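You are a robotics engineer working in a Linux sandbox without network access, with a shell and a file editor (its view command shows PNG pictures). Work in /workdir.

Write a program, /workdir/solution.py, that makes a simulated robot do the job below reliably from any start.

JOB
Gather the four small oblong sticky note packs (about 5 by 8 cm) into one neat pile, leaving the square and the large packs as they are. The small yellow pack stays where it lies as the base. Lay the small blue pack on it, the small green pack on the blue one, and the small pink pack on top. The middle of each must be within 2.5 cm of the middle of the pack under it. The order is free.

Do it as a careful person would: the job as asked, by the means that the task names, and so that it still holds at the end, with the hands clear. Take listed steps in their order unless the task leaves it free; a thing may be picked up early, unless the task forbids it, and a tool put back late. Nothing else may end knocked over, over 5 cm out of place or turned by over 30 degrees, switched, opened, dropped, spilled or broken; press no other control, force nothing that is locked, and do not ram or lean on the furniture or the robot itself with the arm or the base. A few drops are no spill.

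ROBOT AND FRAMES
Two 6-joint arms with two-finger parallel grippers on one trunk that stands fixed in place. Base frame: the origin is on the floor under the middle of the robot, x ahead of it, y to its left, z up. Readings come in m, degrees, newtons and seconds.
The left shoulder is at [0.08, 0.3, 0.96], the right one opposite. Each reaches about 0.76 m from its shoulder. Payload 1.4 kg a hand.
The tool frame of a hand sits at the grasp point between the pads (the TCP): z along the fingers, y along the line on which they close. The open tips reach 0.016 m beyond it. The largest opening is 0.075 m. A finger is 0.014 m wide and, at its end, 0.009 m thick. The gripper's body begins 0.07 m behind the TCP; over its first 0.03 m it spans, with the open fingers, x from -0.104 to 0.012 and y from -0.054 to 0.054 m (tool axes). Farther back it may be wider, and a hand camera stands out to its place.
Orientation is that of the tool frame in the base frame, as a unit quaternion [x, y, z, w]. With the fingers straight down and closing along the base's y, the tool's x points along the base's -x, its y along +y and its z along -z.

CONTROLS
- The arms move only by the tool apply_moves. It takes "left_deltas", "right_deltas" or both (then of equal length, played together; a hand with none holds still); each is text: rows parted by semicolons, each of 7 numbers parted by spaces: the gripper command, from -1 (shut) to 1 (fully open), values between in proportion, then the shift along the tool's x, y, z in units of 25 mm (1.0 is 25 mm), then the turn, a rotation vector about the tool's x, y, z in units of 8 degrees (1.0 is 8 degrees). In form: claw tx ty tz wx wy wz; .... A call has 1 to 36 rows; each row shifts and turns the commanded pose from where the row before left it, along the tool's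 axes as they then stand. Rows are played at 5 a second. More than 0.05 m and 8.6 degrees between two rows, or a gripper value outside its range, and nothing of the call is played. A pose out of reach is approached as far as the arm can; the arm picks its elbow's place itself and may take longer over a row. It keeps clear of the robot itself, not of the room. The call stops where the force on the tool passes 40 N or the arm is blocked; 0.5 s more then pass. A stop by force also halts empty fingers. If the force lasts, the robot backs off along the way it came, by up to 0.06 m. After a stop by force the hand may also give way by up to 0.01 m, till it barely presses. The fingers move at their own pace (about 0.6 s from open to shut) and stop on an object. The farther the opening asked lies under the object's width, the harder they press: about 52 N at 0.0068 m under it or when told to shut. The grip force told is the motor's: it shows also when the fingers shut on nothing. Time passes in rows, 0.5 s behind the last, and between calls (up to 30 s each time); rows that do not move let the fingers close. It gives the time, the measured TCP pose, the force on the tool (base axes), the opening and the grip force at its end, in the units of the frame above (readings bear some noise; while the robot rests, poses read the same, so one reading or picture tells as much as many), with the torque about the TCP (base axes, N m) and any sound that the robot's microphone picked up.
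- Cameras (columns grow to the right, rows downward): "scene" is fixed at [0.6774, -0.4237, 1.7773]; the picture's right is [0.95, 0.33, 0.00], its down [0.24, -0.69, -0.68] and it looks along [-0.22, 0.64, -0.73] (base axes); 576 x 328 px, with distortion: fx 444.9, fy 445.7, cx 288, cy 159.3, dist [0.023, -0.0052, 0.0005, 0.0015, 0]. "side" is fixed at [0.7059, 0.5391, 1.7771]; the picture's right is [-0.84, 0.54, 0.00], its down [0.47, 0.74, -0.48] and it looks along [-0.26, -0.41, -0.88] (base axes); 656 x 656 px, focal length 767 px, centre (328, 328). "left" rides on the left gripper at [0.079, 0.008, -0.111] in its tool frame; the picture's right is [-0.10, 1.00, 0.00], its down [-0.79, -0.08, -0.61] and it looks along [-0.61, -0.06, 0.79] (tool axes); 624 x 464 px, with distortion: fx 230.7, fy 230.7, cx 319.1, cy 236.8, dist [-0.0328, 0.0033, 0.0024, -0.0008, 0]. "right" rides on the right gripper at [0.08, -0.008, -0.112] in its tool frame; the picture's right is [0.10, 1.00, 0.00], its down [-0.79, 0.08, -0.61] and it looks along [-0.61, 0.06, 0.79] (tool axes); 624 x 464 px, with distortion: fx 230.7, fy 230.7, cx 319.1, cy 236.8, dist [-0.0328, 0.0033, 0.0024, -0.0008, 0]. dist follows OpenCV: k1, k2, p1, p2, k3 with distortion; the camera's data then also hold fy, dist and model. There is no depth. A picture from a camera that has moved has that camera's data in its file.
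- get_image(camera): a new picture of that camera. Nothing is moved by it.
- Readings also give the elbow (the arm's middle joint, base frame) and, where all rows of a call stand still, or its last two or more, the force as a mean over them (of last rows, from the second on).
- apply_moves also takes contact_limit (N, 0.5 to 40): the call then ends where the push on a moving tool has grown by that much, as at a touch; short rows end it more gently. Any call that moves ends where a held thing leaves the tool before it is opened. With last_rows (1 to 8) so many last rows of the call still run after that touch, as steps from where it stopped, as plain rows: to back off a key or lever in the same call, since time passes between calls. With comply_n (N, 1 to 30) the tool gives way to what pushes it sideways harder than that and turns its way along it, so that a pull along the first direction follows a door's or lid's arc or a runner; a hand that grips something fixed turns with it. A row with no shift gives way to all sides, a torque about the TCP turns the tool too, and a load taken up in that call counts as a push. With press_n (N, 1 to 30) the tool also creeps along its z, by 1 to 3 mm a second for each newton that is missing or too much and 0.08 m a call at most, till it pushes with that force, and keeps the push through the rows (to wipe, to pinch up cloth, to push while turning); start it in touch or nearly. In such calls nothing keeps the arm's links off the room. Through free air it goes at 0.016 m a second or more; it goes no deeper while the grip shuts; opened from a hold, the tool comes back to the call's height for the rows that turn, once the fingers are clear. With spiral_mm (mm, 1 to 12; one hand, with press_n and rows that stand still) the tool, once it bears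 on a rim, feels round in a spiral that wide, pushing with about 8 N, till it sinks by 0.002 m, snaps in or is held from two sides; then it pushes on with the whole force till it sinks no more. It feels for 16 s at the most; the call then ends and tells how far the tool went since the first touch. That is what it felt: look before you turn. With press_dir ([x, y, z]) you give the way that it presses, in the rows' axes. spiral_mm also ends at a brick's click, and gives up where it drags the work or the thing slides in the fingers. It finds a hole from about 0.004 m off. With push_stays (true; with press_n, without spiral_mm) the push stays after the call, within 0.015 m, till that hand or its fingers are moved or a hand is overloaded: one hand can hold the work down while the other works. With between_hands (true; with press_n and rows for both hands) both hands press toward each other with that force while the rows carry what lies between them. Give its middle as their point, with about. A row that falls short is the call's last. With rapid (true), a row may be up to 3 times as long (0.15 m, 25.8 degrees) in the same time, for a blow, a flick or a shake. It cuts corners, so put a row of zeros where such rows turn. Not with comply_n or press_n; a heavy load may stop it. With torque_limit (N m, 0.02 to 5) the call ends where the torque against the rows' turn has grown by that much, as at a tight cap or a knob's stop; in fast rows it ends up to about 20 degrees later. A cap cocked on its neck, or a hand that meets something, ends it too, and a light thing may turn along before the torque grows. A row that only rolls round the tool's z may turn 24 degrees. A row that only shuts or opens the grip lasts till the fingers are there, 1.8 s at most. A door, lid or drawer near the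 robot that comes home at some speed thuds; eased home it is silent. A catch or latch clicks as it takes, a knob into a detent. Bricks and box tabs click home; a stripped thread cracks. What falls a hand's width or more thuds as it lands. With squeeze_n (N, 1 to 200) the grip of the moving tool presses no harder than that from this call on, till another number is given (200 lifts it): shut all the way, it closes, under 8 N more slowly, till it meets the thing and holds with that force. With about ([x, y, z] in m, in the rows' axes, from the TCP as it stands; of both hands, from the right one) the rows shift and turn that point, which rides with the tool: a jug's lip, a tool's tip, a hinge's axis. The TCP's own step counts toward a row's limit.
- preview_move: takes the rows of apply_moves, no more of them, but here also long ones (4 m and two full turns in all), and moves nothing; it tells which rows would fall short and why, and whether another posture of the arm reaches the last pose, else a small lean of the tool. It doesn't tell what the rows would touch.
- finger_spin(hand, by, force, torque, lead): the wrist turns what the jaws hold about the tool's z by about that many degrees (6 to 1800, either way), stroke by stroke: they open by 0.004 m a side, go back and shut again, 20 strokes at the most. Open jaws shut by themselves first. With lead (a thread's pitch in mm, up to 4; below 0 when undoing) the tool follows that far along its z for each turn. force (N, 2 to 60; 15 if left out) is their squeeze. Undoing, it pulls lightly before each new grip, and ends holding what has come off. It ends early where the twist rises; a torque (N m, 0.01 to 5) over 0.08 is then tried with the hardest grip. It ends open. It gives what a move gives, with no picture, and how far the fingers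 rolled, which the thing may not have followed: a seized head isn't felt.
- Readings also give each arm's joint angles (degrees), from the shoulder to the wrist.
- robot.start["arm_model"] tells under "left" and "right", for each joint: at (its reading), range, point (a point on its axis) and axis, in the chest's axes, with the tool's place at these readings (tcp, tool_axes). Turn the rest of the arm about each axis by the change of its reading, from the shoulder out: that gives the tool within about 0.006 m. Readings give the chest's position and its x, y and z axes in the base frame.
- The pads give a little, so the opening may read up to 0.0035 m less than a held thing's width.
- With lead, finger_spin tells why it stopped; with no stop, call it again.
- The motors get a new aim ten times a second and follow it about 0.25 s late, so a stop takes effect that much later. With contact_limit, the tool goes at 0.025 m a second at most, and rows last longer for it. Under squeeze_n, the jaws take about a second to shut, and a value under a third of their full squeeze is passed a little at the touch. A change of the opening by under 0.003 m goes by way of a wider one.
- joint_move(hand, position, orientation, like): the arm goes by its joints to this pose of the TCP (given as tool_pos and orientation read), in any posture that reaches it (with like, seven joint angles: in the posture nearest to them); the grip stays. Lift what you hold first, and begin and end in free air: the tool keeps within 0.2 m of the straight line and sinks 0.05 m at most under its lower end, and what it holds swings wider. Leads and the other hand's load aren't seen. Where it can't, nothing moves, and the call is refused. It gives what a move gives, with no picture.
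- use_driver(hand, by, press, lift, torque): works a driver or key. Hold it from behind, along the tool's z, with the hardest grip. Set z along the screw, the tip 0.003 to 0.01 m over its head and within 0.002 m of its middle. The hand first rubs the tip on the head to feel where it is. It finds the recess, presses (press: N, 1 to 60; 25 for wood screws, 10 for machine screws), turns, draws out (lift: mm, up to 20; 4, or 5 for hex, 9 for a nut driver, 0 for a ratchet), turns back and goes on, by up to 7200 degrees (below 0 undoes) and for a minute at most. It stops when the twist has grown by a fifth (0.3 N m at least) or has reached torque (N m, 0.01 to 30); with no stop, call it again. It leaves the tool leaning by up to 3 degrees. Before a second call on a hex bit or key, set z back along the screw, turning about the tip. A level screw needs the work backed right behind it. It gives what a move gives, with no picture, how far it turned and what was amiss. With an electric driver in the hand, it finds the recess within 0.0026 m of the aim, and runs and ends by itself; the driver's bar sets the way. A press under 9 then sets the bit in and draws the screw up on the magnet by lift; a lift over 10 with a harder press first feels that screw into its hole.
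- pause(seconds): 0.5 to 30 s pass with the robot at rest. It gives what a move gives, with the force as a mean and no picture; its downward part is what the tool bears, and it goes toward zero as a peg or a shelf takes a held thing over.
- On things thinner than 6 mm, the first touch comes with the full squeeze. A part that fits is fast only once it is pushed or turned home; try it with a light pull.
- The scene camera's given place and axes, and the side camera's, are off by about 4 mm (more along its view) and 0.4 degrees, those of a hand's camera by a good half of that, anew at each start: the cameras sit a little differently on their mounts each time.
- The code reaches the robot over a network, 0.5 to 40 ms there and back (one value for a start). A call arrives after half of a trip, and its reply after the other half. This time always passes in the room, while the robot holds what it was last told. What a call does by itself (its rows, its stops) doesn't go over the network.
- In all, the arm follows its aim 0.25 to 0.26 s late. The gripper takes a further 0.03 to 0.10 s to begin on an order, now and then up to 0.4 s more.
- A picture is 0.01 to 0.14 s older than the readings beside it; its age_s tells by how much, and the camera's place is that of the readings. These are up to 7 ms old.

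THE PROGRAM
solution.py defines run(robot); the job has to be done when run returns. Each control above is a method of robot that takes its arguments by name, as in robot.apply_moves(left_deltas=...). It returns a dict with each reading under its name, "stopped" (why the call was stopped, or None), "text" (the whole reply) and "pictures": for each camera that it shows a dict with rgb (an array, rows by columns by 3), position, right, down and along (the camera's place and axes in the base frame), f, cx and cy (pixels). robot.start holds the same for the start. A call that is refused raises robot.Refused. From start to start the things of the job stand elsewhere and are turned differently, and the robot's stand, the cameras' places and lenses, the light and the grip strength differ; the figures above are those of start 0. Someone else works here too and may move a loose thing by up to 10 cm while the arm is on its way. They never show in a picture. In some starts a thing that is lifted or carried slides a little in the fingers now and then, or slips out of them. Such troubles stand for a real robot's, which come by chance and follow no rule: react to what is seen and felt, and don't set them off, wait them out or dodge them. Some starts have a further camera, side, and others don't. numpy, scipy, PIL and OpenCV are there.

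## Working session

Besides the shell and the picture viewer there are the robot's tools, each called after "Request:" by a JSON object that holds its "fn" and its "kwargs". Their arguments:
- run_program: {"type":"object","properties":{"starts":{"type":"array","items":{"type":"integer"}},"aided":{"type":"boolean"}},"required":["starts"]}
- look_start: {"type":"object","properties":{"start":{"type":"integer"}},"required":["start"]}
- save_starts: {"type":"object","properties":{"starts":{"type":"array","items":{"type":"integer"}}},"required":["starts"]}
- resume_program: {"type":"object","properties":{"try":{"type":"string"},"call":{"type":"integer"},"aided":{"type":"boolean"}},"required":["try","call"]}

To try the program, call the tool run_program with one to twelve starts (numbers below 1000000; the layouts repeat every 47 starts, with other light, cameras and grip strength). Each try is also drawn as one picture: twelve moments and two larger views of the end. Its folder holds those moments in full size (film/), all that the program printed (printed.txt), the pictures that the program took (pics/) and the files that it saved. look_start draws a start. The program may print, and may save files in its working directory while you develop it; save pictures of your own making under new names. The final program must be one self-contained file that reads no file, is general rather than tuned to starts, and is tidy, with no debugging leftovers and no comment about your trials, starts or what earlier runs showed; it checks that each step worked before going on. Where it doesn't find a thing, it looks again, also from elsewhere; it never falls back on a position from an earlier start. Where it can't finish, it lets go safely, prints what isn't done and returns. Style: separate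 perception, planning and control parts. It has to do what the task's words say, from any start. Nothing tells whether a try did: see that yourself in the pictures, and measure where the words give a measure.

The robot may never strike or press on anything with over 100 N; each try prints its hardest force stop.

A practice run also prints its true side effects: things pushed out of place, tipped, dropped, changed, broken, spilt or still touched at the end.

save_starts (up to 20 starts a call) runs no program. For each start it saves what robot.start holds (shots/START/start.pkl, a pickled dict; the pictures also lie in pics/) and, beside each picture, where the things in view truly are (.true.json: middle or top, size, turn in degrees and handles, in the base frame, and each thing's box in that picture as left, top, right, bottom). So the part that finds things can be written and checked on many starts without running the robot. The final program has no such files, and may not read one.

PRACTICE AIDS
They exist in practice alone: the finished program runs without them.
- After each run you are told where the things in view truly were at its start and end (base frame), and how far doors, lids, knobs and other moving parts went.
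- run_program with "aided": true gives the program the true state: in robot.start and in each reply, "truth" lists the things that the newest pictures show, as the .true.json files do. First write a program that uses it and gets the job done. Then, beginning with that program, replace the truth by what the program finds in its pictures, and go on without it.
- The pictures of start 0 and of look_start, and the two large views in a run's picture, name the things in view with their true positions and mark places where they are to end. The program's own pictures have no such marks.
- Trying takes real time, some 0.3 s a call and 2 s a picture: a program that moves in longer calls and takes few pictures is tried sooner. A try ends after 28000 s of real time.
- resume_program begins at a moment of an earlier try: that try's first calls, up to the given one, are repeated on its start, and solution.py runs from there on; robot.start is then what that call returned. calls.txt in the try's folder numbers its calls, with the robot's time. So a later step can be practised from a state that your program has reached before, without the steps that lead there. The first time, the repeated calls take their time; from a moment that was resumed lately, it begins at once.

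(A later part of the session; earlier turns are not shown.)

```bash
cd /workdir; cat src/b_vision.py src/c_scene.py
```

```text
# ---------------------------------------------------------------------------
# Perception: pictures, box models and their fit
# ---------------------------------------------------------------------------

HUES = {"pink": (-35, 22), "yellow": (36, 68), "green": (72, 150), "blue": (172, 216)}
CORNERS = np.array([[x, y, z] for x in (-.5, .5) for y in (-.5, .5) for z in (0., 1.)])


class Box:
    """A pack: the middle of its underside, its axes and its size."""

    def __init__(self, colour, foot, axes, size):
        self.colour = colour
        self.foot = np.array(foot, float)
        self.axes = np.array(axes, float)
        self.size = np.array(size, float)

    @property
    def yaw(self):
        return np.arctan2(self.axes[1, 0], self.axes[0, 0])

    @property
    def lean(self):
        return np.arccos(min(1.0, abs(self.axes[2, 2])))

    @property
    def top(self):
        return self.points(CORNERS)[:, 2].max()

    @property
    def pose(self):
        return Pose(self.foot, self.axes)

    def at(self, pose):
        return Box(self.colour, pose.place, pose.axes, self.size)

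    def flat_at(self, height):
        return self.at(Pose([*self.foot[:2], height], rotation(UP * self.yaw)))

    def points(self, unit):
        return self.foot + (unit * self.size) @ self.axes.T

    def gap_to(self, points):
        """Level distance of points from the box's outline (negative inside)."""
        local = (np.asarray(points)[..., :2] - self.foot[:2]) @ rotation(UP * self.yaw)[:2, :2]
        over = np.abs(local) - self.size[:2] / 2
        return np.linalg.norm(np.maximum(over, 0), axis=-1) + np.minimum(over.max(-1), 0)

    def entry(self, origin, rays, grow=0.0):
        """Share of each ray's length at which it enters the box (inf for a miss)."""
        start = (origin - self.foot) @ self.axes - UP * self.size[2] / 2
        slope = rays @ self.axes
        slope = np.where(np.abs(slope) < 1e-9, 1e-9, slope)
        half = self.size / 2 + grow
        one, two = (-half - start) / slope, (half - start) / slope
        near, far = np.minimum(one, two).max(1), np.maximum(one, two).min(1)
        return np.where((near < far) & (near > 0), near, np.inf)


class View:
    """A picture with its camera, and how strongly each pixel shows each pack colour."""

    def __init__(self, picture):
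        self.place = np.array(picture["position"], float)
        self.axes = Rotation.from_matrix(np.column_stack(
            [picture["right"], picture["down"], picture["along"]])).as_matrix()
        self.focal = np.array([picture["f"], picture.get("fy", picture["f"])])
        self.centre = np.array([picture["cx"], picture["cy"]]) - 0.5
        self.dist = np.array(picture.get("dist", np.zeros(5)), float)
        self.rgb = self._balanced(np.asarray(picture["rgb"]))
        self.free = np.ones(self.rgb.shape[:2], np.uint8)   # 0 where the hand is in the way
        self.tint, self.strength, self.chroma = self._tints(self.rgb)
        self.backdrop = dict.fromkeys(COLOURS, 0 * self.free)   # 1 where a large pack should show

    @staticmethod
    def _balanced(rgb):
        image = rgb.astype(np.float32) / 255
        pixels = image[::3, ::3].reshape(-1, 3)
        high = pixels.max(1)
        grey = pixels[(high > 0.12) & (high < 0.95) & (pixels.min(1) > 0.65 * high)]
        if len(grey) > 100:
            image /= np.median(grey / grey.mean(1, keepdims=True), axis=0)
        return image

    @staticmethod
    def _tints(image):
        """Per colour, a measure that discounts shade and one that does not; and the chroma."""
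        image = cv2.GaussianBlur(image, (0, 0), 0.6)
        red, green, blue = cv2.split(image)
        hue, saturation, value = cv2.split(cv2.cvtColor(image, cv2.COLOR_RGB2HSV))
        chroma = np.array([red - (green + blue) / 2, 0.87 * (green - blue)]) / (value + 0.4)
        tint, strength = {}, {}
        for colour, (low, high) in HUES.items():
            off = np.abs((hue - (low + high) / 2 + 180) % 360 - 180)
            window = np.clip(((high - low) / 2 - off) / 8 + 0.5, 0, 1)
            strength[colour] = saturation * value * window * (1.5 if colour == "green" else 1)
            tint[colour] = strength[colour] / (value + 0.4)
        return tint, strength, chroma

    def project(self, points):
        return self.pixels((points - self.place) @ self.axes)

    def pixels(self, local):
        flat = np.clip(local[..., :2] / np.maximum(local[..., 2:], 1e-4), -2.5, 2.5)
        x, y = flat[..., 0], flat[..., 1]
        k1, k2, p1, p2, k3 = self.dist
        r2 = x * x + y * y
        gain = 1 + r2 * (k1 + r2 * (k2 + r2 * k3))
        bent = np.stack([x * gain + 2 * p1 * x * y + p2 * (r2 + 2 * x * x),
                         y * gain + 2 * p2 * x * y + p1 * (r2 + 2 * y * y)], -1)
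        return bent * self.focal + self.centre

    def on_plane(self, pixels, height):
        """Where the pixels' rays meet a level plane (nan where they don't)."""
        flat = cv2.undistortPoints(((pixels - self.centre) / self.focal).reshape(-1, 1, 2),
                                   np.eye(3), self.dist).reshape(-1, 2)
        rays = np.column_stack([flat, np.ones(len(flat))]) @ self.axes.T
        drop = np.where(rays[:, 2] < -0.05, rays[:, 2], np.nan)
        return self.place + rays * ((height - self.place[2]) / drop)[:, None]

    def shows(self, pixels):
        return sample(self.free, pixels, cv2.INTER_NEAREST) > 0

    def evidence(self, colour, covers=()):
        """Two images: how far a pixel speaks for lying within a pack, and for lying beside it."""
        shown = (np.clip(self.tint[colour] / 0.1 - 0.3, 0, 1) - 0.4) * self.free
        for cover in covers:
            self.paint(shown, cover.points(CORNERS), 0)
        explained = np.maximum(shown, 0) * self.backdrop[colour]
        return [cv2.GaussianBlur(image, (0, 0), 1.2)
                for image in (shown - 0.25 * explained, explained - shown)]

    def paint(self, image, points, value):
        """Fill the picture of the points' hull, unless it reaches behind the camera."""
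        if ((points - self.place) @ self.axes[:, 2]).min() > 0.01:
            cv2.fillConvexPoly(image, cv2.convexHull(self.project(points).astype(np.int32)), value)


def sample(image, pixels, mode=cv2.INTER_LINEAR):
    """The image's values at pixel positions, zero outside it."""
    flat = pixels.reshape(-1, 2).astype(np.float32)
    padded = np.concatenate([flat, np.zeros((256 - len(flat) % 256, 2), np.float32)])
    values = cv2.remap(image, padded.reshape(-1, 256, 2), None, mode).ravel()
    return values[:len(flat)].reshape(pixels.shape[:-1])


class Outline:
    """Points along a box's silhouette in a view, and the colour edges found near them."""

    def __init__(self, view, box, others, reach):
        self.view, self.box = view, box
        self.unit, self.normal = self._silhouette()
        self.length = len(self.unit)
        points = box.points(self.unit)
        pixels = view.project(points)
        beyond = pixels + 3 * self.normal
        seen = (view.shows(beyond) & view.shows(pixels - 3 * self.normal)
                & (sample(view.backdrop[box.colour], beyond, cv2.INTER_NEAREST) == 0))
        rays = points - view.place
        for other in others:
            if other is not box and np.linalg.norm(other.foot - box.foot) < 0.25:
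                entry = other.entry(view.place, rays, 0.001)
                seen &= entry > 0.995 if other.colour != box.colour else np.isinf(entry)
        self.unit, self.normal, pixels = self.unit[seen], self.normal[seen], pixels[seen]
        self.visible = len(self.unit)
        offset, found = self._edges(pixels, reach)
        self.unit, self.normal = self.unit[found], self.normal[found]
        self.edge = pixels[found] + offset[found, None] * self.normal

    def _silhouette(self):
        corners = self.box.points(CORNERS)
        units, normals = [np.zeros((0, 3))], [np.zeros((0, 2))]
        if ((corners - self.view.place) @ self.view.axes[:, 2]).min() > 0.01:
            local = (corners - self.view.place) @ self.view.axes
            hull = cv2.convexHull((local[:, :2] / local[:, 2:] * 100).astype(np.float32),
                                  returnPoints=False).ravel()
            pixels = self.view.pixels(local)
            for a, b in zip(hull, np.roll(hull, -1)):
                length = np.linalg.norm(pixels[b] - pixels[a])
                count = int(np.clip((length - 2) / 3, 0, 14))
                if count:
                    share = (np.arange(count) + 1.0) / (count + 1)
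                    along = (pixels[b] - pixels[a]) / length
                    units.append(CORNERS[a] + share[:, None] * (CORNERS[b] - CORNERS[a]))
                    normals.append(np.tile([along[1], -along[0]], (count, 1)))
        return np.concatenate(units), np.concatenate(normals)

    def _edges(self, pixels, reach):
        """Along each outward normal: the clearest change of chroma at which the colour ends."""
        steps = np.arange(-reach - 4.5, reach + 4.6, 0.5)
        line = pixels[:, None] + steps[:, None] * self.normal[:, None]
        tint = sliding_window_view(sample(self.view.tint[self.box.colour], line), 17, axis=1)
        chroma = sliding_window_view(sample(self.view.chroma[0], line)
                                     + 1j * sample(self.view.chroma[1], line), 17, axis=1)
        change = np.abs(chroma[..., 5:8].mean(2) - chroma[..., 9:12].mean(2))
        inside = tint[..., :7].max(2)
        ending = (inside > 0.06) * (1 - tint[..., 11:14].mean(2) / (inside + 1e-6))
        steps = steps[8:-8]
        peak = (change[:, 1:-1] >= change[:, :-2]) & (change[:, 1:-1] > change[:, 2:])
        merit = peak * (change * ending * (ending > 0.3) * (change > 0.03)
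                        * (1 - 0.5 * np.abs(steps) / reach))[:, 1:-1]
        best, rows = merit.argmax(1) + 1, np.arange(len(pixels))
        before, at, after = (change[rows, best + shift] for shift in (-1, 0, 1))
        offset = steps[best] + 0.25 * (after - before) / np.maximum(2 * at - before - after, 1e-6)
        return offset - EDGE_BIAS, merit.max(1) > 0

    def misfit(self):
        return ((self.view.project(self.box.points(self.unit)) - self.edge) * self.normal).sum(1)

    def support(self):
        """How many silhouette points lie on an edge."""
        distance = np.linalg.norm(self.box.points(self.unit) - self.view.place, axis=1)
        return (np.abs(self.misfit()) < np.maximum(1.5, 0.0012 * self.view.focal[0] / distance)).sum()


EDGE_BIAS = 0.3     # pixels by which a bright pack spreads over a dark ground


def freedom(shift=0.0, rise=0.0, lean=0.0, yaw=0.0, size=0.0, thickness=0.0):
    """How far a box is expected to be off, in the order of its nine unknowns."""
    return np.array([shift, shift, rise, lean, lean, yaw, size, size, thickness])


def fit(views, boxes, loose_views=(), loose_boxes=(), reaches=(6, 4, 3, 2), others=(),
        rise=0.0):
    """Move cameras and boxes until the silhouettes lie on the colour edges.

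    loose_views and loose_boxes pair those that may move with their expected errors;
    with `rise`, all boxes may also go up or down together. Returns that common rise.
    """
    slot, spreads = {}, [np.array([rise])]
    for thing, spread in list(loose_views) + list(loose_boxes):
        slot[id(thing)] = sum(len(s) for s in spreads)
        spreads.append(np.asarray(spread, float))
    spread = np.concatenate(spreads)
    total = np.zeros(len(spread))
    for reach in reaches:
        outlines = [Outline(view, box, list(boxes) + list(others), reach)
                    for view in views for box in boxes]
        outlines = [outline for outline in outlines if len(outline.unit)]
        for _ in range(3 if outlines else 0):
            matrix, vector = np.eye(len(spread)), -total
            for outline in outlines:
                index, slopes = _slopes(outline, slot)
                slopes = slopes * spread[index]
                misfit = outline.misfit()
                weight = 1 / (1 + (misfit / (0.3 * reach + 0.2)) ** 2) ** 2
                matrix[np.ix_(index, index)] += slopes.T @ (slopes * weight[:, None])
                vector[index] -= slopes.T @ (misfit * weight)
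            step = np.linalg.solve(matrix, vector)
            total += step
            step *= spread
            for view, _ in loose_views:
                part = step[slot[id(view)]:]
                view.place = view.place + part[:3]
                view.axes = rotation(part[3:6]) @ view.axes
            for box, _ in loose_boxes:
                part = step[slot[id(box)]:]
                box.foot = box.foot + part[:3]
                box.axes = rotation(part[3:6]) @ box.axes
                box.size = np.maximum(box.size + part[6:9], 0.004)
            for box in boxes:
                box.foot = box.foot + UP * step[0]
    return total[0] * rise


def _slopes(outline, slot):
    """Which unknowns an outline's misfits depend on, and how."""
    view, box = outline.view, outline.box
    points = box.points(outline.unit)
    moved = view.project(points[:, None] + 1e-5 * np.eye(3)) - view.project(points)[:, None]
    pull = (moved * outline.normal[:, None]).sum(2) / 1e-5
    index, columns = [0], [pull[:, 2:]]
    if id(view) in slot:
        index += range(slot[id(view)], slot[id(view)] + 6)
        columns += [-pull, -np.cross(points - view.place, pull)]
    if id(box) in slot:
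        index += range(slot[id(box)], slot[id(box)] + 9)
        columns += [pull, np.cross(points - box.foot, pull), pull @ box.axes * outline.unit]
    return index, np.hstack(columns)


def patches(view, colour, height):
    """Boxes standing at `height`, as first guesses for the patches of one colour."""
    strength = view.strength[colour] * view.free
    guesses = []
    for level in (0.07, 0.11, 0.16, 0.22, 0.29, 0.37):
        mask = cv2.morphologyEx((strength > level).astype(np.uint8), cv2.MORPH_OPEN,
                                np.ones((3, 3), np.uint8))
        for contour in cv2.findContours(mask, cv2.RETR_EXTERNAL, cv2.CHAIN_APPROX_NONE)[0]:
            area = cv2.contourArea(contour)
            if area < 40:
                continue
            points = view.on_plane(contour[:, 0].astype(float), height + PAPER[2] * 0.6)
            if not np.isfinite(points).all():
                continue
            flat = (points[:, :2] * 1000).astype(np.float32)
            middle, sides, angle = cv2.minAreaRect(flat)
            if (min(sides) < 28 or max(sides) > 165 or np.hypot(*middle) > 1100
                    or cv2.contourArea(flat) < 0.6 * sides[0] * sides[1]):
                continue
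            yaw = np.radians(angle + (90 if sides[1] > sides[0] else 0))
            box = Box(colour, [middle[0] / 1000, middle[1] / 1000, height], rotation(UP * yaw),
                      [max(sides) / 1000, min(sides) / 1000, PAPER[2]])
            if not any(alike(box, guess, 0.007) for guess in guesses):
                guesses.append(box)
    return guesses


def alike(first, second, tolerance):
    """Whether two boxes have much the same outline."""
    corners = first.points(CORNERS)[:, None, :2] - second.points(CORNERS)[:, :2]
    return np.linalg.norm(corners, axis=2).min(1).max() < tolerance


def clearness(view, box):
    """Share of a box's whole silhouette on which its colour ends at no other pack's."""
    outline = Outline(view, box, (), 2)
    if outline.length < 8:
        return 0.0
    beyond = outline.edge + 3 * outline.normal
    bare = np.max([sample(tint, beyond) for tint in view.tint.values()], axis=0) < 0.1
    return ((np.abs(outline.misfit()) < 1.5) * (0.4 + 0.6 * bare)).sum() / outline.length


def filled(view, box):
    """Share of the visible top of a box that has its colour."""
    grid = np.linspace(-0.35, 0.35, 5)
    pixels = view.project(box.points(np.array([[x, y, 1.0] for x in grid for y in grid])))
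    seen = view.shows(pixels)
    return (sample(view.tint[box.colour], pixels[seen]) > 0.05).mean() if seen.any() else 0.0



def agreement(view, box, others=()):
    """Share of a box's visible silhouette that lies on edges, and the share that is visible."""
    outline = Outline(view, box, others, 4)
    return outline.support() / max(outline.visible, 1), outline.visible / max(outline.length, 1)


class Probes:
    """Points within a box and on rings around it, in units of its size."""

    def __init__(self, along, across, layers, rings):
        self.inner = np.column_stack(combinations(along, across, layers))
        ring = [point for end, side in rings
                for point in [(0.8 * x, y) for x in along[::2] for y in (-side, side)]
                + [(x, 0.8 * y) for x in (-end, end) for y in across[::2]]]
        self.points = np.concatenate([self.inner] + [np.insert(ring, 2, z, 1) for z in (0, 1)])

    def coverage(self, evidence, pixels, exposed=True):
        """For many pictures of the points: how well a colour fills the box and ends with it."""
        within, beside = map(sample, evidence, np.split(pixels, [len(self.inner)], axis=1))
        return (within * exposed).sum(1) + beside.reshape(len(pixels), 2, -1).max(1).sum(1)

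    def exposed(self, view, box, others):
        """Which of the inner points a view shows."""
        points = box.points(self.inner)
        seen = view.shows(view.project(points))
        for other in others:
            if other is not box:
                seen &= other.entry(view.place, points - view.place, 0.001) > 1
        return seen


FINE = Probes([-.47, -.32, -.16, 0, .16, .32, .47], [-.455, -.25, 0, .25, .455], [.15, .85],
              [(.533, .55), (.62, .68)])
COARSE = Probes([-.38, 0, .38], [-.33, 0, .33], [.7], [(.64, .7)])


def evolve(score, spread, tries, seeds=()):
    """The best of some unknowns around zero, by a random search that narrows."""
    random = np.random.default_rng(0)
    draws = random.normal(size=(tries, len(spread))) * spread
    draws[:len(seeds) + 1] = [0 * spread, *seeds]
    for narrowing in (0.4, 0.28, 0.18, 0.11, 0.06, 0.03):
        draws = np.repeat(draws[np.argsort(-score(draws))[:tries // 40]], 40, axis=0)
        fresh = np.arange(len(draws)) % 40 > 0
        draws[fresh] += random.normal(size=draws[fresh].shape) * spread * narrowing
    return draws[score(draws).argmax()]


def align(view, boxes, spread, probes, tries, others=()):
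    """Coarse search for the camera pose under which the boxes cover their colours."""
    evidence = {colour: view.evidence(colour) for colour in {box.colour for box in boxes}}
    shown = [probes.exposed(view, box, others) for box in boxes]

    def score(draws):
        axes = rotation(draws[:, 3:]) @ view.axes
        total = -0.004 * len(probes.points) * ((draws / spread) ** 2).sum(1)
        for box, seen in zip(boxes, shown):
            local = (box.points(probes.points) - view.place - draws[:, None, :3]) @ axes
            total += probes.coverage(evidence[box.colour], view.pixels(local), seen)
        return total

    best = evolve(score, spread, tries)
    view.place, view.axes = view.place + best[:3], rotation(best[3:]) @ view.axes


def search(view, box, poses, spread, covers=(), seeds=(), tries=1200):
    """The box where it best covers its colour; `poses` turns rows of unknowns into poses."""
    evidence = view.evidence(box.colour, covers)

    def score(draws):
        pose = poses(draws)
        points = pose.place[:, None] + FINE.points * box.size @ pose.axes.transpose(0, 2, 1)
        return (FINE.coverage(evidence, view.project(points))
                - 0.8 * np.linalg.norm(draws / spread, axis=1))

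    pose = poses(evolve(score, spread, tries, seeds)[None])
    return box.at(Pose(pose.place[0], pose.axes[0]))

# ---------------------------------------------------------------------------
# Perception: the hand in its own picture, and the map of the shelf
# ---------------------------------------------------------------------------

# Two edges of a finger in tool axes, with y counted outward from its pad.
FINGER_EDGES = (np.array([[-6.3, 0, 14], [-14.8, 0, 4], [-27.2, 0, -15], [-40.6, 0, -35]]) / 1000,
                np.array([[7, 2.4, 12], [7, 5, -6], [7, 14.9, -35]]) / 1000)
FINGER_HULL = np.array([[8, -2, 19], [8, 5, 19], [-9, -2, 19], [-18, -2, 4], [-60, -2, -55],
                        [9, 30, -55], [9, -2, -55]]) / 1000

HAND_ERROR = np.array([0.006] * 3 + [np.radians(3.0)] * 3)    # true pose against the reading
HAND_DRIFT = np.array([0.004] * 3 + [np.radians(1.5)] * 3)    # its change from look to look


def on_fingers(shape, pose, gap):
    """A shape placed on each of the two fingers, in the base frame."""
    return [pose.apply((shape + [0, gap / 2, 0]) * [1, side, 1]) for side in (-1, 1)]


def mount_error(shots):
    """How far the hand camera sits from its given place, in tool axes.

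    Found by laying the fingers' known edges on the pictures: (view, pose, gap) each.
    """
    edges = []
    for view, pose, gap in shots:
        grey = cv2.GaussianBlur(np.sqrt(view.rgb.mean(2)), (0, 0), 0.8)
        lines = [line for edge in FINGER_EDGES for line in on_fingers(edge, pose, gap)]
        share = (np.arange(6)[:, None] + 0.5) / 6
        pieces = [(a, b) for line in lines for a, b in zip(line, line[1:])]
        points = np.concatenate([a + share * (b - a) for a, b in pieces])
        along = np.repeat([view.project(b) - view.project(a) for a, b in pieces], 6, axis=0)
        edges.append((points, along / np.linalg.norm(along, axis=1, keepdims=True),
                      cv2.Sobel(grey, -1, 1, 0) / 8, cv2.Sobel(grey, -1, 0, 1) / 8))
    best = np.zeros(3)
    for step, count in ((0.0012, 6), (0.0003, 4)):
        line = np.arange(-count, count + 1) * step
        shifts = best + np.stack(np.meshgrid(line, line, line), -1).reshape(-1, 3)
        score = np.zeros(len(shifts))
        for (view, pose, _), (points, along, across, down) in zip(shots, edges):
            pixels = view.project(points - (shifts @ pose.axes.T)[:, None])
            slope = sample(across, pixels) * along[:, 1] - sample(down, pixels) * along[:, 0]
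            score += np.sqrt(np.abs(slope) + 0.002).mean(1)
        best = shifts[(score * (1 - 0.004 * ((shifts / 0.0025) ** 2).sum(1))).argmax()]
    return best


def candidates(view, height, colours=COLOURS):
    """Boxes of any size that fit the view's colour patches, with how clearly they do."""
    found = []
    for colour in colours:
        for box in patches(view, colour, height):
            fit([view], [box], (), [(box, freedom(0.01, yaw=0.3, size=0.01))], (4, 3, 2))
            if box.size[1] > box.size[0]:
                box.axes, box.size = box.axes @ rotation(UP * np.pi / 2), box.size[[1, 0, 2]]
            found.append((clearness(view, box) * filled(view, box), box))
    return sorted(found, key=lambda pair: -pair[0])


def smallness(box, scale=1.0, spread=0.005):
    """1 for a box with just the outline of a small pack, falling to 0 for others."""
    return np.exp(-0.5 * (((box.size[:2] * scale - PAPER[:2]) / spread) ** 2).sum())


def shelf_height(views, guess):
    """The height at which most colours show a patch with the size of a small pack."""
    heights = guess + np.arange(-0.2, 0.2, 0.004)
    votes = np.zeros(len(heights))
    for view in views:
        found = candidates(view, guess)
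        scales = (view.place[2] - heights) / (view.place[2] - guess)
        for colour in COLOURS:
            votes += [max([clear * smallness(box, scale, 0.004) for clear, box in found
                           if box.colour == colour], default=0) for scale in scales]
    return heights[votes.argmax()] if votes.max() > 0.5 else None


def overlap(first, second):
    """Share of the smaller of two outlines that the other covers."""
    shapes = [cv2.convexHull((box.points(CORNERS)[:, :2] * 1000).astype(np.float32))
              for box in (first, second)]
    return cv2.intersectConvexConvex(*shapes)[0] / min(cv2.contourArea(s) for s in shapes)


def lying_on(box, others):
    return [other for other in others
            if other.foot[2] > box.foot[2] + THICK / 3 and overlap(box, other) > 0.03]


def sort_out(views, height):
    """The small pack of each colour, as far as seen, and the other packs."""
    found = [pair for view in views for pair in candidates(view, height) if pair[0] > 0.4]
    small, others = {}, []
    for colour in COLOURS:
        rated = [(clear ** 2 * smallness(box), box) for clear, box in found if box.colour == colour]
        merit, box = max(rated, key=lambda pair: pair[0], default=(0, None))
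        if merit > 0.2:
            small[colour] = Box(colour, box.foot, box.axes, PAPER)
    for _, box in sorted(found, key=lambda pair: -pair[0] ** 2 * pair[1].size[:2].prod()):
        if all(overlap(box, known) < (0.3 if known.colour == box.colour else 0.7)
               for known in others + list(small.values())):
            others.append(box)
    return small, others
```

```bash
cd /workdir; cat src/e_kin.py src/f_plan.py tail.py sm.py; python sm.py 015
```

```text
# ---------------------------------------------------------------------------
# Planning: what the arm can reach
# ---------------------------------------------------------------------------

OPEN = 0.075
TIP = np.array([0.006, 0.0, 0.016])          # the fingers' lowest point when they lean


class Stance:
    """The hand with level jaws: where its fingertips are, which way and how far it leans.

    The three may be arrays, for many stances at once.
    """

    def __init__(self, tip, heading, tilt):
        self.tip = np.array(tip, float)
        self.heading, self.tilt = np.broadcast_arrays(heading, tilt)

    def __getitem__(self, index):
        return Stance(self.tip[index], self.heading[index], self.tilt[index])

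    @classmethod
    def of(cls, pose):
        heading = np.arctan2(-pose.axes[0, 1], pose.axes[1, 1])
        fingers = pose.axes[:, 2]
        return cls(pose.apply(TIP), heading, np.arctan2(fingers @ direction(heading), -fingers[2]))

    @property
    def pose(self):
        fingers = times(np.sin(self.tilt), direction(self.heading)) - times(np.cos(self.tilt), UP)
        jaws = direction(self.heading + np.pi / 2)
        axes = np.stack([np.cross(jaws, fingers), jaws, fingers], -1)
        return Pose(self.tip - axes @ TIP, axes)

    def shifted(self, offset):
        return Stance(self.tip + offset, self.heading, self.tilt)

    def raised(self, height):
        return self.shifted(times(height, UP))

    def at_height(self, height):
        return self.raised(height - self.tip[..., 2])

    def toward(self, other, share):
        return Stance(self.tip + share * (other.tip - self.tip),
                      self.heading + share * (other.heading - self.heading),
                      self.tilt + share * (other.tilt - self.tilt))

    def following(self, before, after):
        """The same stance toward a pack that has turned out to lie a little differently."""
        turn = fold(after.yaw - before.yaw)
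        return Stance(after.foot + rotation(UP * turn) @ (self.tip - before.foot),
                      self.heading + turn, self.tilt)


class Reach:
    """Closed-form inverse kinematics of one arm, with its lengths from the robot's model."""

    def __init__(self, start, side):
        model = start["arm_model"][side]
        point, axis = np.array(model["point"]), np.array(model["axis"])
        tool_axes = np.array(model["tool_axes"]).T
        self.origin = np.array(start["chest position"]) + [point[0, 0], point[0, 1], point[1, 2]]
        self.shoulder = np.linalg.norm((point[1] - point[0])[:2])
        upper, fore = point[3] - point[1], point[4] - point[3]
        self.upper, self.fore = np.linalg.norm(upper), np.linalg.norm(fore)
        wrist = point[5] + axis[5] * ((point[6] - point[5]) @ axis[5])
        self.link = np.linalg.norm(wrist - point[4])
        self.wrist = (wrist - model["tcp"]) @ tool_axes
        self.elbow_zero = np.radians(model["at"][3]) - np.arccos(
            upper @ fore / (self.upper * self.fore))
        self.pitch_limit = np.radians(model["range"][4][1] - 3)
        self.swing_limit = np.radians(model["range"][5][1] - 90 - 5)
        self.roll_limit = np.radians(model["range"][6][1] - 5)

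    def bearing(self, place):
        return np.arctan2(place[..., 1] - self.origin[1], place[..., 0] - self.origin[0])

    def distance(self, place):
        return np.linalg.norm(place[..., :2] - self.origin[:2], axis=-1) - self.shoulder

    def place(self, bearing, distance, height):
        return (self.origin * [1, 1, 0] + times(distance + self.shoulder, direction(bearing))
                + UP * height)

    def room(self, pose):
        """What is left of the arm's length, and of the wrist's ranges (a radian as 0.1 m)."""
        wrist = pose.apply(self.wrist)
        out = direction(self.bearing(wrist))
        fingers = pose.axes[..., 2]
        swing = np.arcsin(np.cross(out, fingers)[..., 2])
        lean = np.arctan2((fingers * out).sum(-1), -fingers[..., 2])
        unrolled = -times(np.cos(lean), out) - times(np.sin(lean), UP)
        roll = np.arccos(np.clip((pose.axes[..., 0] * unrolled).sum(-1), -1, 1))
        ahead = self.distance(wrist) - self.link * np.sin(lean)
        above = wrist[..., 2] - self.origin[2] + self.link * np.cos(lean)
        span = np.hypot(ahead, above)
        bend = np.arccos(np.clip((span ** 2 - self.upper ** 2 - self.fore ** 2)
                                 / (2 * self.upper * self.fore), -1, 1))
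        shoulder = np.arctan2(ahead, above) - np.arctan2(
            self.fore * np.sin(bend), self.upper + self.fore * np.cos(bend))
        pitch = np.pi - lean - shoulder - bend - self.elbow_zero
        angles = np.min([self.pitch_limit - np.abs(pitch), self.swing_limit - np.abs(swing),
                         self.roll_limit - roll], axis=0)
        return self.upper + self.fore - 0.004 - span, 0.1 * angles


# ---------------------------------------------------------------------------
# Planning: grasps, placings and pushes
# ---------------------------------------------------------------------------

TILT = np.radians(44)        # a lean that reaches far and keeps the camera off the shelf
HOVER = 0.016                # fingertips this far up pass over a pack
GRIP_HEIGHT = 0.0015         # of the fingertips above a pack's underside
FINGER_WIDTH = 0.016         # where the leaning finger meets a pack
PUSHER = 0.011               # radius of the shut fingertips
RIM = np.array([[x, y, 0.3] for x in (-.52, -.26, 0, .26, .52) for y in (-.53, 0, .53)
                if abs(x) > 0.5 or y])


def hand_gap(shelf, stance, opening, without):
    """The least level distance from the fingers and the camera to the things on the shelf."""
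    pose = stance.pose
    gaps = [shelf.gap(pose.apply([0.090, 0, -0.115]) - 0.010 * UP, without) - 0.025]
    for side in (-1, 1):
        for along, thick in ((0.016, 0.009), (0.004, 0.009), (-0.012, 0.011), (-0.030, 0.016)):
            point = pose.apply([0.006, 0, along]) + times(
                side * (opening + thick) / 2, pose.axes[..., 1])
            gaps.append(shelf.gap(point - 0.003 * UP, without) - thick / 2 - 0.003)
    return np.min(gaps, axis=0)


def plan_place(arm, held, foot, yaw):
    """The stance that lays a held pack (tool frame) at `foot`, as near to `yaw` as it can.

    Returns the stance and its cost, which is infinite if none is within reach.
    """
    level = np.clip(np.arctan2(-held.axes[0, 2], -held.axes[2, 2]), 0.4, 0.87)
    turn, extra, short = combinations(np.radians(np.arange(-90, 90.1, 2)),
                                      np.radians([0, 3, 6, 9]), [0, 0.005, 0.010])
    bearing = arm.reach.bearing(foot)
    stances = Stance(np.zeros((len(turn), 3)), bearing + turn, level + extra)
    pose = stances.pose
    lowest = np.min([pose.apply(corner)[:, 2] for corner in held.points(CORNERS)], axis=0)
    stances = stances.shifted(foot - times(short, direction(bearing))
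                              - pose.apply(held.foot) * [1, 1, 0]).at_height(
        foot[2] - np.minimum(lowest, 0))
    room = arm.slack(stances.raised(HOVER))
    cost = (np.abs(fold(stances.heading - yaw)) + 8 * extra + 200 * short
            + 150 * np.maximum(0.007 - room, 0))
    cost[(room < 0) | (stances.tilt > np.radians(53))] = np.inf
    return stances[cost.argmin()], cost.min()


def held_as(box, stance):
    """Where a pack comes to sit in the tool frame when the jaws shut on it and square it."""
    turn = rotation(UP * fold(stance.heading - box.yaw))
    held = stance.pose.inverse().then(Pose(box.foot, turn @ box.axes))
    return box.at(Pose(held.place * [1, 0, 1], held.axes))


def plan_grasp(arm, shelf, box, foot, yaw, margin):
    """The stance and opening for taking a pack across its width, or None.

    The pack is to be laid at `foot`; `margin` is the least play around each finger.
    """
    tilts, offsets = np.radians([32, 38, 44, 48]), np.array([0, 0.008, 0.016, 0.024])
    end, skew, opening, tilt, offset = combinations(
        [-np.pi, 0, np.pi], np.radians(np.arange(-22, 22.1, 2)), [OPEN, 0.067], tilts, offsets)
    bearing = arm.reach.bearing(box.foot)
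    heading = bearing + fold(box.yaw - bearing) + end + skew
    axis = times(np.sign(direction(heading) @ box.axes[:, 0]), box.axes[:, 0])
    stances = Stance(box.foot - times(offset, axis), heading, tilt).raised(
        GRIP_HEIGHT - abs(box.axes[2, 1]) * box.size[1] / 2)
    stances = stances.at_height(np.maximum(stances.tip[:, 2], shelf.height + GRIP_HEIGHT))
    inside = (opening - WRAPPED[1] / np.cos(skew) - FINGER_WIDTH * np.abs(np.tan(skew))) / 2
    play = np.minimum(inside, hand_gap(shelf, stances, opening, box.colour))
    room = np.minimum(arm.slack(stances), arm.slack(stances.raised(HOVER)))
    onward = np.array([[plan_place(arm, held_as(box.flat_at(0), Stance(
        box.flat_at(GRIP_HEIGHT).foot - back * direction(box.yaw), box.yaw, lean)), foot, yaw)[1]
        for back in offsets] for lean in tilts])
    cost = (150 * np.maximum(0.010 - play, 0) + 60 * np.maximum(0.010 - room, 0)
            + 1.5 * np.abs(tilt - TILT) + 1200 * offset ** 2 + 0.2 * np.abs(heading - bearing)
            + np.tile(np.minimum(onward, 10).ravel(), len(skew) // onward.size))
    cost[(play < margin) | (room < 0.002)] = np.inf
    best = cost.argmin()
    return (stances[best], opening[best]) if np.isfinite(cost[best]) else None


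def slide(middle, yaw, pusher, way, gyration, friction):
    """One step of packs that yield to a round pusher; level vectors are complex numbers."""
    axis = np.exp(1j * yaw)
    local, way = (pusher - middle) / axis, way / axis
    touch = (np.clip(local.real, -WRAPPED[0] / 2, WRAPPED[0] / 2)
             + 1j * np.clip(local.imag, -WRAPPED[1] / 2, WRAPPED[1] / 2))
    distance = np.abs(touch - local) + 1e-9
    normal = (touch - local) / distance + 1e-9
    sticking = way - 1j * touch * (touch.conj() * way).imag / (gyration ** 2 + np.abs(touch) ** 2)
    force = normal * np.exp(1j * np.clip(np.angle(sticking / normal), -friction, friction))
    spin = (touch.conj() * force).imag / gyration ** 2
    yielding = (normal.conj() * (force + 1j * touch * spin)).real
    amount = np.maximum(PUSHER - distance, 0) / np.maximum(yielding, 0.3)
    return middle + amount * force * axis, yaw + amount * spin


def spatial(level_vector, height):
    return np.stack([level_vector.real, level_vector.imag,
                     np.full(level_vector.shape, height)], -1)


def widest_headings(arm, bearing, height):
    """Per distance from the shoulder: how far a grasping hand can turn from straight out."""
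    distances, turns = np.arange(0.3, 0.8, 0.005), np.radians(np.arange(0, 111, 3))
    distance, turn = combinations(distances, turns)
    room = np.min([arm.slack(Stance(arm.reach.place(bearing, distance, height + HOVER),
                                    bearing + side * turn, TILT)) for side in (-1, 1)], axis=0)
    room = room.reshape(len(distances), -1) - 0.004
    return distances, np.where(room > 0, turns, 0).max(1) + 40 * np.minimum(room.max(1), 0)


def plan_push(arm, shelf, box, random, tries=1500, step=0.003, steps=26):
    """Start and end stance of a push along the shelf that makes a pack easier to grasp."""
    colour, height = box.colour, shelf.height
    bearing = arm.reach.bearing(box.foot)
    origin, axis = complex(*box.foot[:2]), np.exp(1j * box.yaw)
    around = random.uniform(-0.9, 0.9, (tries, 2)) * WRAPPED[:2] @ [1, 1j]
    around *= 1.01 / np.maximum(np.abs(around.real) * 2 / WRAPPED[0],
                                np.abs(around.imag) * 2 / WRAPPED[1]) * random.uniform(1, 1.3, tries)
    touch = (np.clip(around.real, -WRAPPED[0] / 2, WRAPPED[0] / 2)
             + 1j * np.clip(around.imag, -WRAPPED[1] / 2, WRAPPED[1] / 2))
    outward = (around - touch) / np.abs(around - touch)
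    way = -outward * axis * np.exp(1j * random.uniform(-0.9, 0.9, tries))
    start = origin + touch * axis + outward * axis * PUSHER - way * 0.007 / np.abs(
        (way / outward / axis).real)
    heading = arm.reach.bearing(spatial(start, height))
    gyration = np.array([0.040, 0.034, 0.048, 0.040])[:, None]
    friction = np.array([0.55, 0.75, 0.35, 0.55])[:, None]
    aside = 1j * way * np.array([0, 0.004, 0.004, -0.004])[:, None]
    middle, yaw = np.full((4, tries), origin), np.full((4, tries), box.yaw)
    rim = RIM[:, :2] * box.size[:2] @ [1, 1j]
    distances, widest = widest_headings(arm, bearing, height)
    tightest = min(0.006, shelf.gap(spatial(origin + rim * axis, height), colour).min() - 0.001)
    farthest = max(0.010, shelf.astray(box.foot) + 0.002)
    tilt = np.full(tries, TILT)
    tilt[arm.slack(Stance(spatial(start, height + HOVER), heading, tilt)) < 0.004] = np.radians(49)
    alive = arm.slack(Stance(spatial(start, height + HOVER), heading, tilt)) > 0.002
    best = (np.inf, None)
    for count in range(steps):
        stances = Stance(spatial(start + way * step * count, height), heading, tilt)
        middle, yaw = slide(middle, yaw, start + way * step * count + aside, way, gyration, friction)
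        middles, axes = spatial(middle, height), np.exp(1j * yaw)[..., None]
        gap = shelf.gap(spatial(middle[..., None] + rim * axes, height), colour).min(-1)
        alive &= ((gap > tightest) & (shelf.astray(middles) < farthest)).all(0)
        alive &= (hand_gap(shelf, stances, 0, colour) > 0.004) & (arm.slack(stances) > 0.002)
        skew = (np.abs(fold(yaw - arm.reach.bearing(middles)))
                - np.interp(arm.reach.distance(middles), distances, widest))
        beside = shelf.gap(spatial(middle[..., None] + np.array([0.040j, -0.040j]) * axes, height),
                           colour).min(-1)
        awkward = (np.maximum(skew - 0.1, 0) + 30 * np.maximum(0.018 - beside, 0)
                   + 20 * np.maximum(0.012 - gap, 0))
        cost = awkward.mean(0) + 2 * step * count + 0.3 * (tilt - TILT)
        cost[~alive | (np.abs(middle[0] - origin) < 0.005)] = np.inf
        index = cost.argmin()
        if cost[index] < best[0]:
            first = Stance(spatial(start[index], height), heading[index], tilt[index])
            after = box.at(Pose(middles[0, index], rotation(UP * yaw[0, index])))
            best = (cost[index], (first.raised(GRIP_HEIGHT), stances[index], after))
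    return best[1]


def free_spot(arm, shelf, box):
    """The nearest place on the shelf with room to lay a pack down and take it up again."""
    line = np.arange(-0.25, 0.25, 0.01)
    across, along = combinations(line, line)
    spots = spatial(complex(*box.foot[:2]) + across + 1j * along, shelf.height)
    cost = (np.hypot(across, along) + 20 * np.maximum(0.065 - shelf.gap(spots, box.colour), 0)
            + 50 * shelf.astray(spots) + 5 * np.maximum(arm.reach.distance(spots) - 0.56, 0))
    return spots[cost.argmin()]


def lookouts(arm, places, height, spread=1.0):
    """Three stances from which the hand's camera sees packs near the given places."""
    bearings, nearest = arm.reach.bearing(places), arm.reach.distance(places).min()
    middle, half = (bearings.max() + bearings.min()) / 2, np.radians(10) * spread
    distance = np.clip(nearest - 0.08, 0.33, 0.44)
    return [Stance(arm.reach.place(middle + side * half, distance + 0.02 * abs(side), height),
                   middle + side * (half - np.radians(10)), np.radians(29)) for side in (0, 1, -1)]



# ---- development hooks ----
import sys,types,pickle,time,functools
_m=sys.modules['dev']=types.ModuleType('dev')
for _k,_c in list(globals().items()):
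    if isinstance(_c,type) and _c.__module__==__name__: _c.__module__='dev';setattr(_m,_k,_c)
VERBOSE=True;NOSIDE=True
DBG=open('dbg.txt','w');G={}
np.set_printoptions(suppress=True,precision=1,linewidth=200)
def say(*a): print(*a,file=DBG,flush=True)
def _h():
    j=G.get('job');return j.shelf.height if j and j.eyes and j.eyes.shelf else 0.92
def fb(b): return '%s[%.0f %.0f %.0f y%.0f l%.0f]'%(b.colour[0],*(b.foot[:2]*1000),(b.foot[2]-_h())*1000,np.degrees(fold(b.yaw)),np.degrees(b.lean))
def fs(s): return '(%.0f %.0f %.1f h%.0f t%.0f)'%(*(s.tip[:2]*1000),(s.tip[2]-_h())*1000,np.degrees(s.heading),np.degrees(s.tilt))
def ft(r): return ' '.join('%s[%.0f %.0f %.0f y%.0f l%.0f]'%({(.079,.054):'b',(.079,.061):'y',(.084,.054):'g',(.079,.059):'p'}.get(tuple(t['size'][:2]),'?'),t['centre'][0]*1000,t['centre'][1]*1000,t['centre'][2]*1000-925,np.degrees(fold(np.radians(t['yaw']))),t['tilt']) for t in r.get('truth',[]) if t['name'].startswith('small st'))
def fm(x): return fb(x) if isinstance(x,Box) else fs(x) if isinstance(x,Stance) else '%.4f'%x if isinstance(x,float) else '('+' '.join(map(fm,x))+')' if isinstance(x,tuple) else x if isinstance(x,str) else str(x) if x is None or isinstance(x,(bool,np.bool_)) else '.'
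def wrap(owner,name,f):
    old=owner[name] if isinstance(owner,dict) else getattr(owner,name)
    new=functools.wraps(old)(lambda *a,**k:f(old,*a,**k))
    owner.__setitem__(name,new) if isinstance(owner,dict) else setattr(owner,name,new)
def plain(old,*a,**k):
    t=time.time();r=old(*a,**k);say('  ',old.__name__,'->',fm(r),'%.1fs'%(time.time()-t));return r
for n in ('plan_grasp','plan_push'): wrap(globals(),n,plain)
def jobstep(old,self,*a,**k):
    G['job']=self;say('==',old.__name__,*map(fm,a));return old(self,*a,**k)
for n in ('survey','seek','inspect','push','pick','place','leave'): wrap(Job,n,jobstep)
def armstep(old,self,*a,**k):
    r=old(self,*a,**k);say('    ',old.__name__,*map(fm,a),'at',fs(self.stance),'gap %.1f'%(self.gap*1000),'sl %.0f'%(self.slack(self.stance)*1000),'t%.0f'%self.reading['time_s']);return r
for n in ('lower','sweep','set_opening'): wrap(Arm,n,armstep)
def play(old,self,rows):
    r=old(self,rows)
    if VERBOSE: say('        .',len(rows),fs(self.stance),'aim-read',(self.aim.place-self.read_pose.place)*1000,'F',np.array(self.reading[self.side+'_force']))
    if self.reading['stopped']: say('    STOPPED',self.reading['stopped'],fs(self.stance),self.gap,self.reading[self.side+'_force'])
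    for l in self.reading['text'].split('\n'):
        if 'sound' in l or 'thud' in l: say('    SOUND',l)
    return r
wrap(Arm,'_play',play)
class Spy:
    def __init__(self,r): self.r=r;self.start=r.start;self.Refused=r.Refused;self.pic=None
    def apply_moves(self,**k): return self.r.apply_moves(**k)
    def get_image(self,**k): self.pic=self.r.get_image(**k);return self.pic
def snap(e):
    a=copy.copy(e.arm);a.robot=None;c=copy.copy(e);c.robot=None;c.arm=a;sh=e.shelf
    if sh is not None: c.shelf=copy.copy(sh);c.shelf.taken=c.shelf.clearance=c.shelf.brink=None
    return pickle.dumps(c)
def look(old,self,*a):
    s=snap(self);t=time.time();old(self,*a);n=G['n']=G.get('n',0)+1
    pickle.dump((s,a,self.robot.pic),open('look%02d.pkl'%n,'wb'))
    say('    look',n,*a,'at',fs(self.arm.stance),'off',self.arm.offset*1000,np.degrees(Rotation.from_matrix(self.arm.twist).as_rotvec()),' '.join(fb(b)+('' if c in self.seen else '?') for c,b in self.shelf.packs.items()),'LOST '+str(list(self.lost)) if self.lost else '','held '+fb(self.held.at(self.arm.pose.then(self.held.pose))) if self.held is not None else '','%.1fs'%(time.time()-t))
    if 'truth' in self.robot.pic: say('       true',ft(self.robot.pic))
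wrap(Eyes,'look',look)
def chart(old,self,shots,*a):
    n=G['c']=G.get('c',0)+1
    light=[]
    for v,p,g in shots:
        v=copy.copy(v);v.tint=v.strength=None;v.rgb=v.rgb.astype(np.float16);light.append((v,p,g))
    pickle.dump((snap(self),light,a),open('chart%d.pkl'%n,'wb'));t=time.time();old(self,shots,*a)
    say('    chart',fm(a[0]),'mount',self.mount*1000,self.shelf and (fm(self.shelf.height),' '.join(map(fb,self.shelf.packs.values()))),'%.1fs'%(time.time()-t))
    if self.shelf: pickle.dump(self.shelf,open('shelf.pkl','wb'))
wrap(Eyes,'chart',chart)
_run=run
def run(robot):
    say('start',ft(robot.start),list(robot.start['pictures']))
    if NOSIDE: robot.start['pictures'].pop('side',None)
    _run(Spy(robot))
# summary of runs with a prefix: sm.py 014
import sys,glob,re,collections
for d in sorted(glob.glob(f'/workdir/runs/{sys.argv[1]}_*'),key=lambda d:int(d.split('start')[1])):
    L=open(d+'/dbg.txt').read().split('\n');seq=''
    for l in L:
        m=re.match(r'== (\w+) ?(\w?)',l)
        if m: seq+=' '+{'survey':'S','seek':'SEEK','inspect':'i','push':'PUSH','pick':'k','place':'pl','leave':'L'}.get(m[1],m[1])+(m[2] if m[1] in('pick','push') else '')
        if 'STOPPED' in l: seq+=' SLIP' if 'left the tool' in l else ' STOP'
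        if 'LOST' in l: seq+='?'
    lag=[float(re.search(r'aim-read \[(.*?)\]',l)[1].split()[2]) for l in L if 'aim-read' in l]
    print(d.split('/')[-1],'side' if 'side' in L[0] else 'NOSIDE','lag %.0f..%.0f'%(min(lag,default=0),max(lag,default=0)),seq)
015_start2 side lag -12..8  S kb pl i kg pl i kp pl i i L
015_start4 side lag -14..9  S kb pl i kg pl i kg pl i kp pl i i L
015_start6 side lag -17..11  S kb pl i kg pl i kp pl i i L
015_start7 side lag -13..5  S kb pl i kg pl i PUSHp kp pl i i L
015_start8 side lag -13..8  S kb pl i kg pl i kp pl SLIP i kp pl i i L
015_start17 side lag -28..14  S kb pl i PUSHg kg? SEEK kg i kg pl i PUSHp? SEEK kp i PUSHp kp pl i i L
015_start22 side lag -23..16  S PUSHb kb pl?? i kb SEEK kb SEEK kb pl i kg pl i kp pl SLIP i kp pl SLIP i kp pl i i L
015_start28 side lag -22..6  S kb pl i kg pl i kp pl i i L
```

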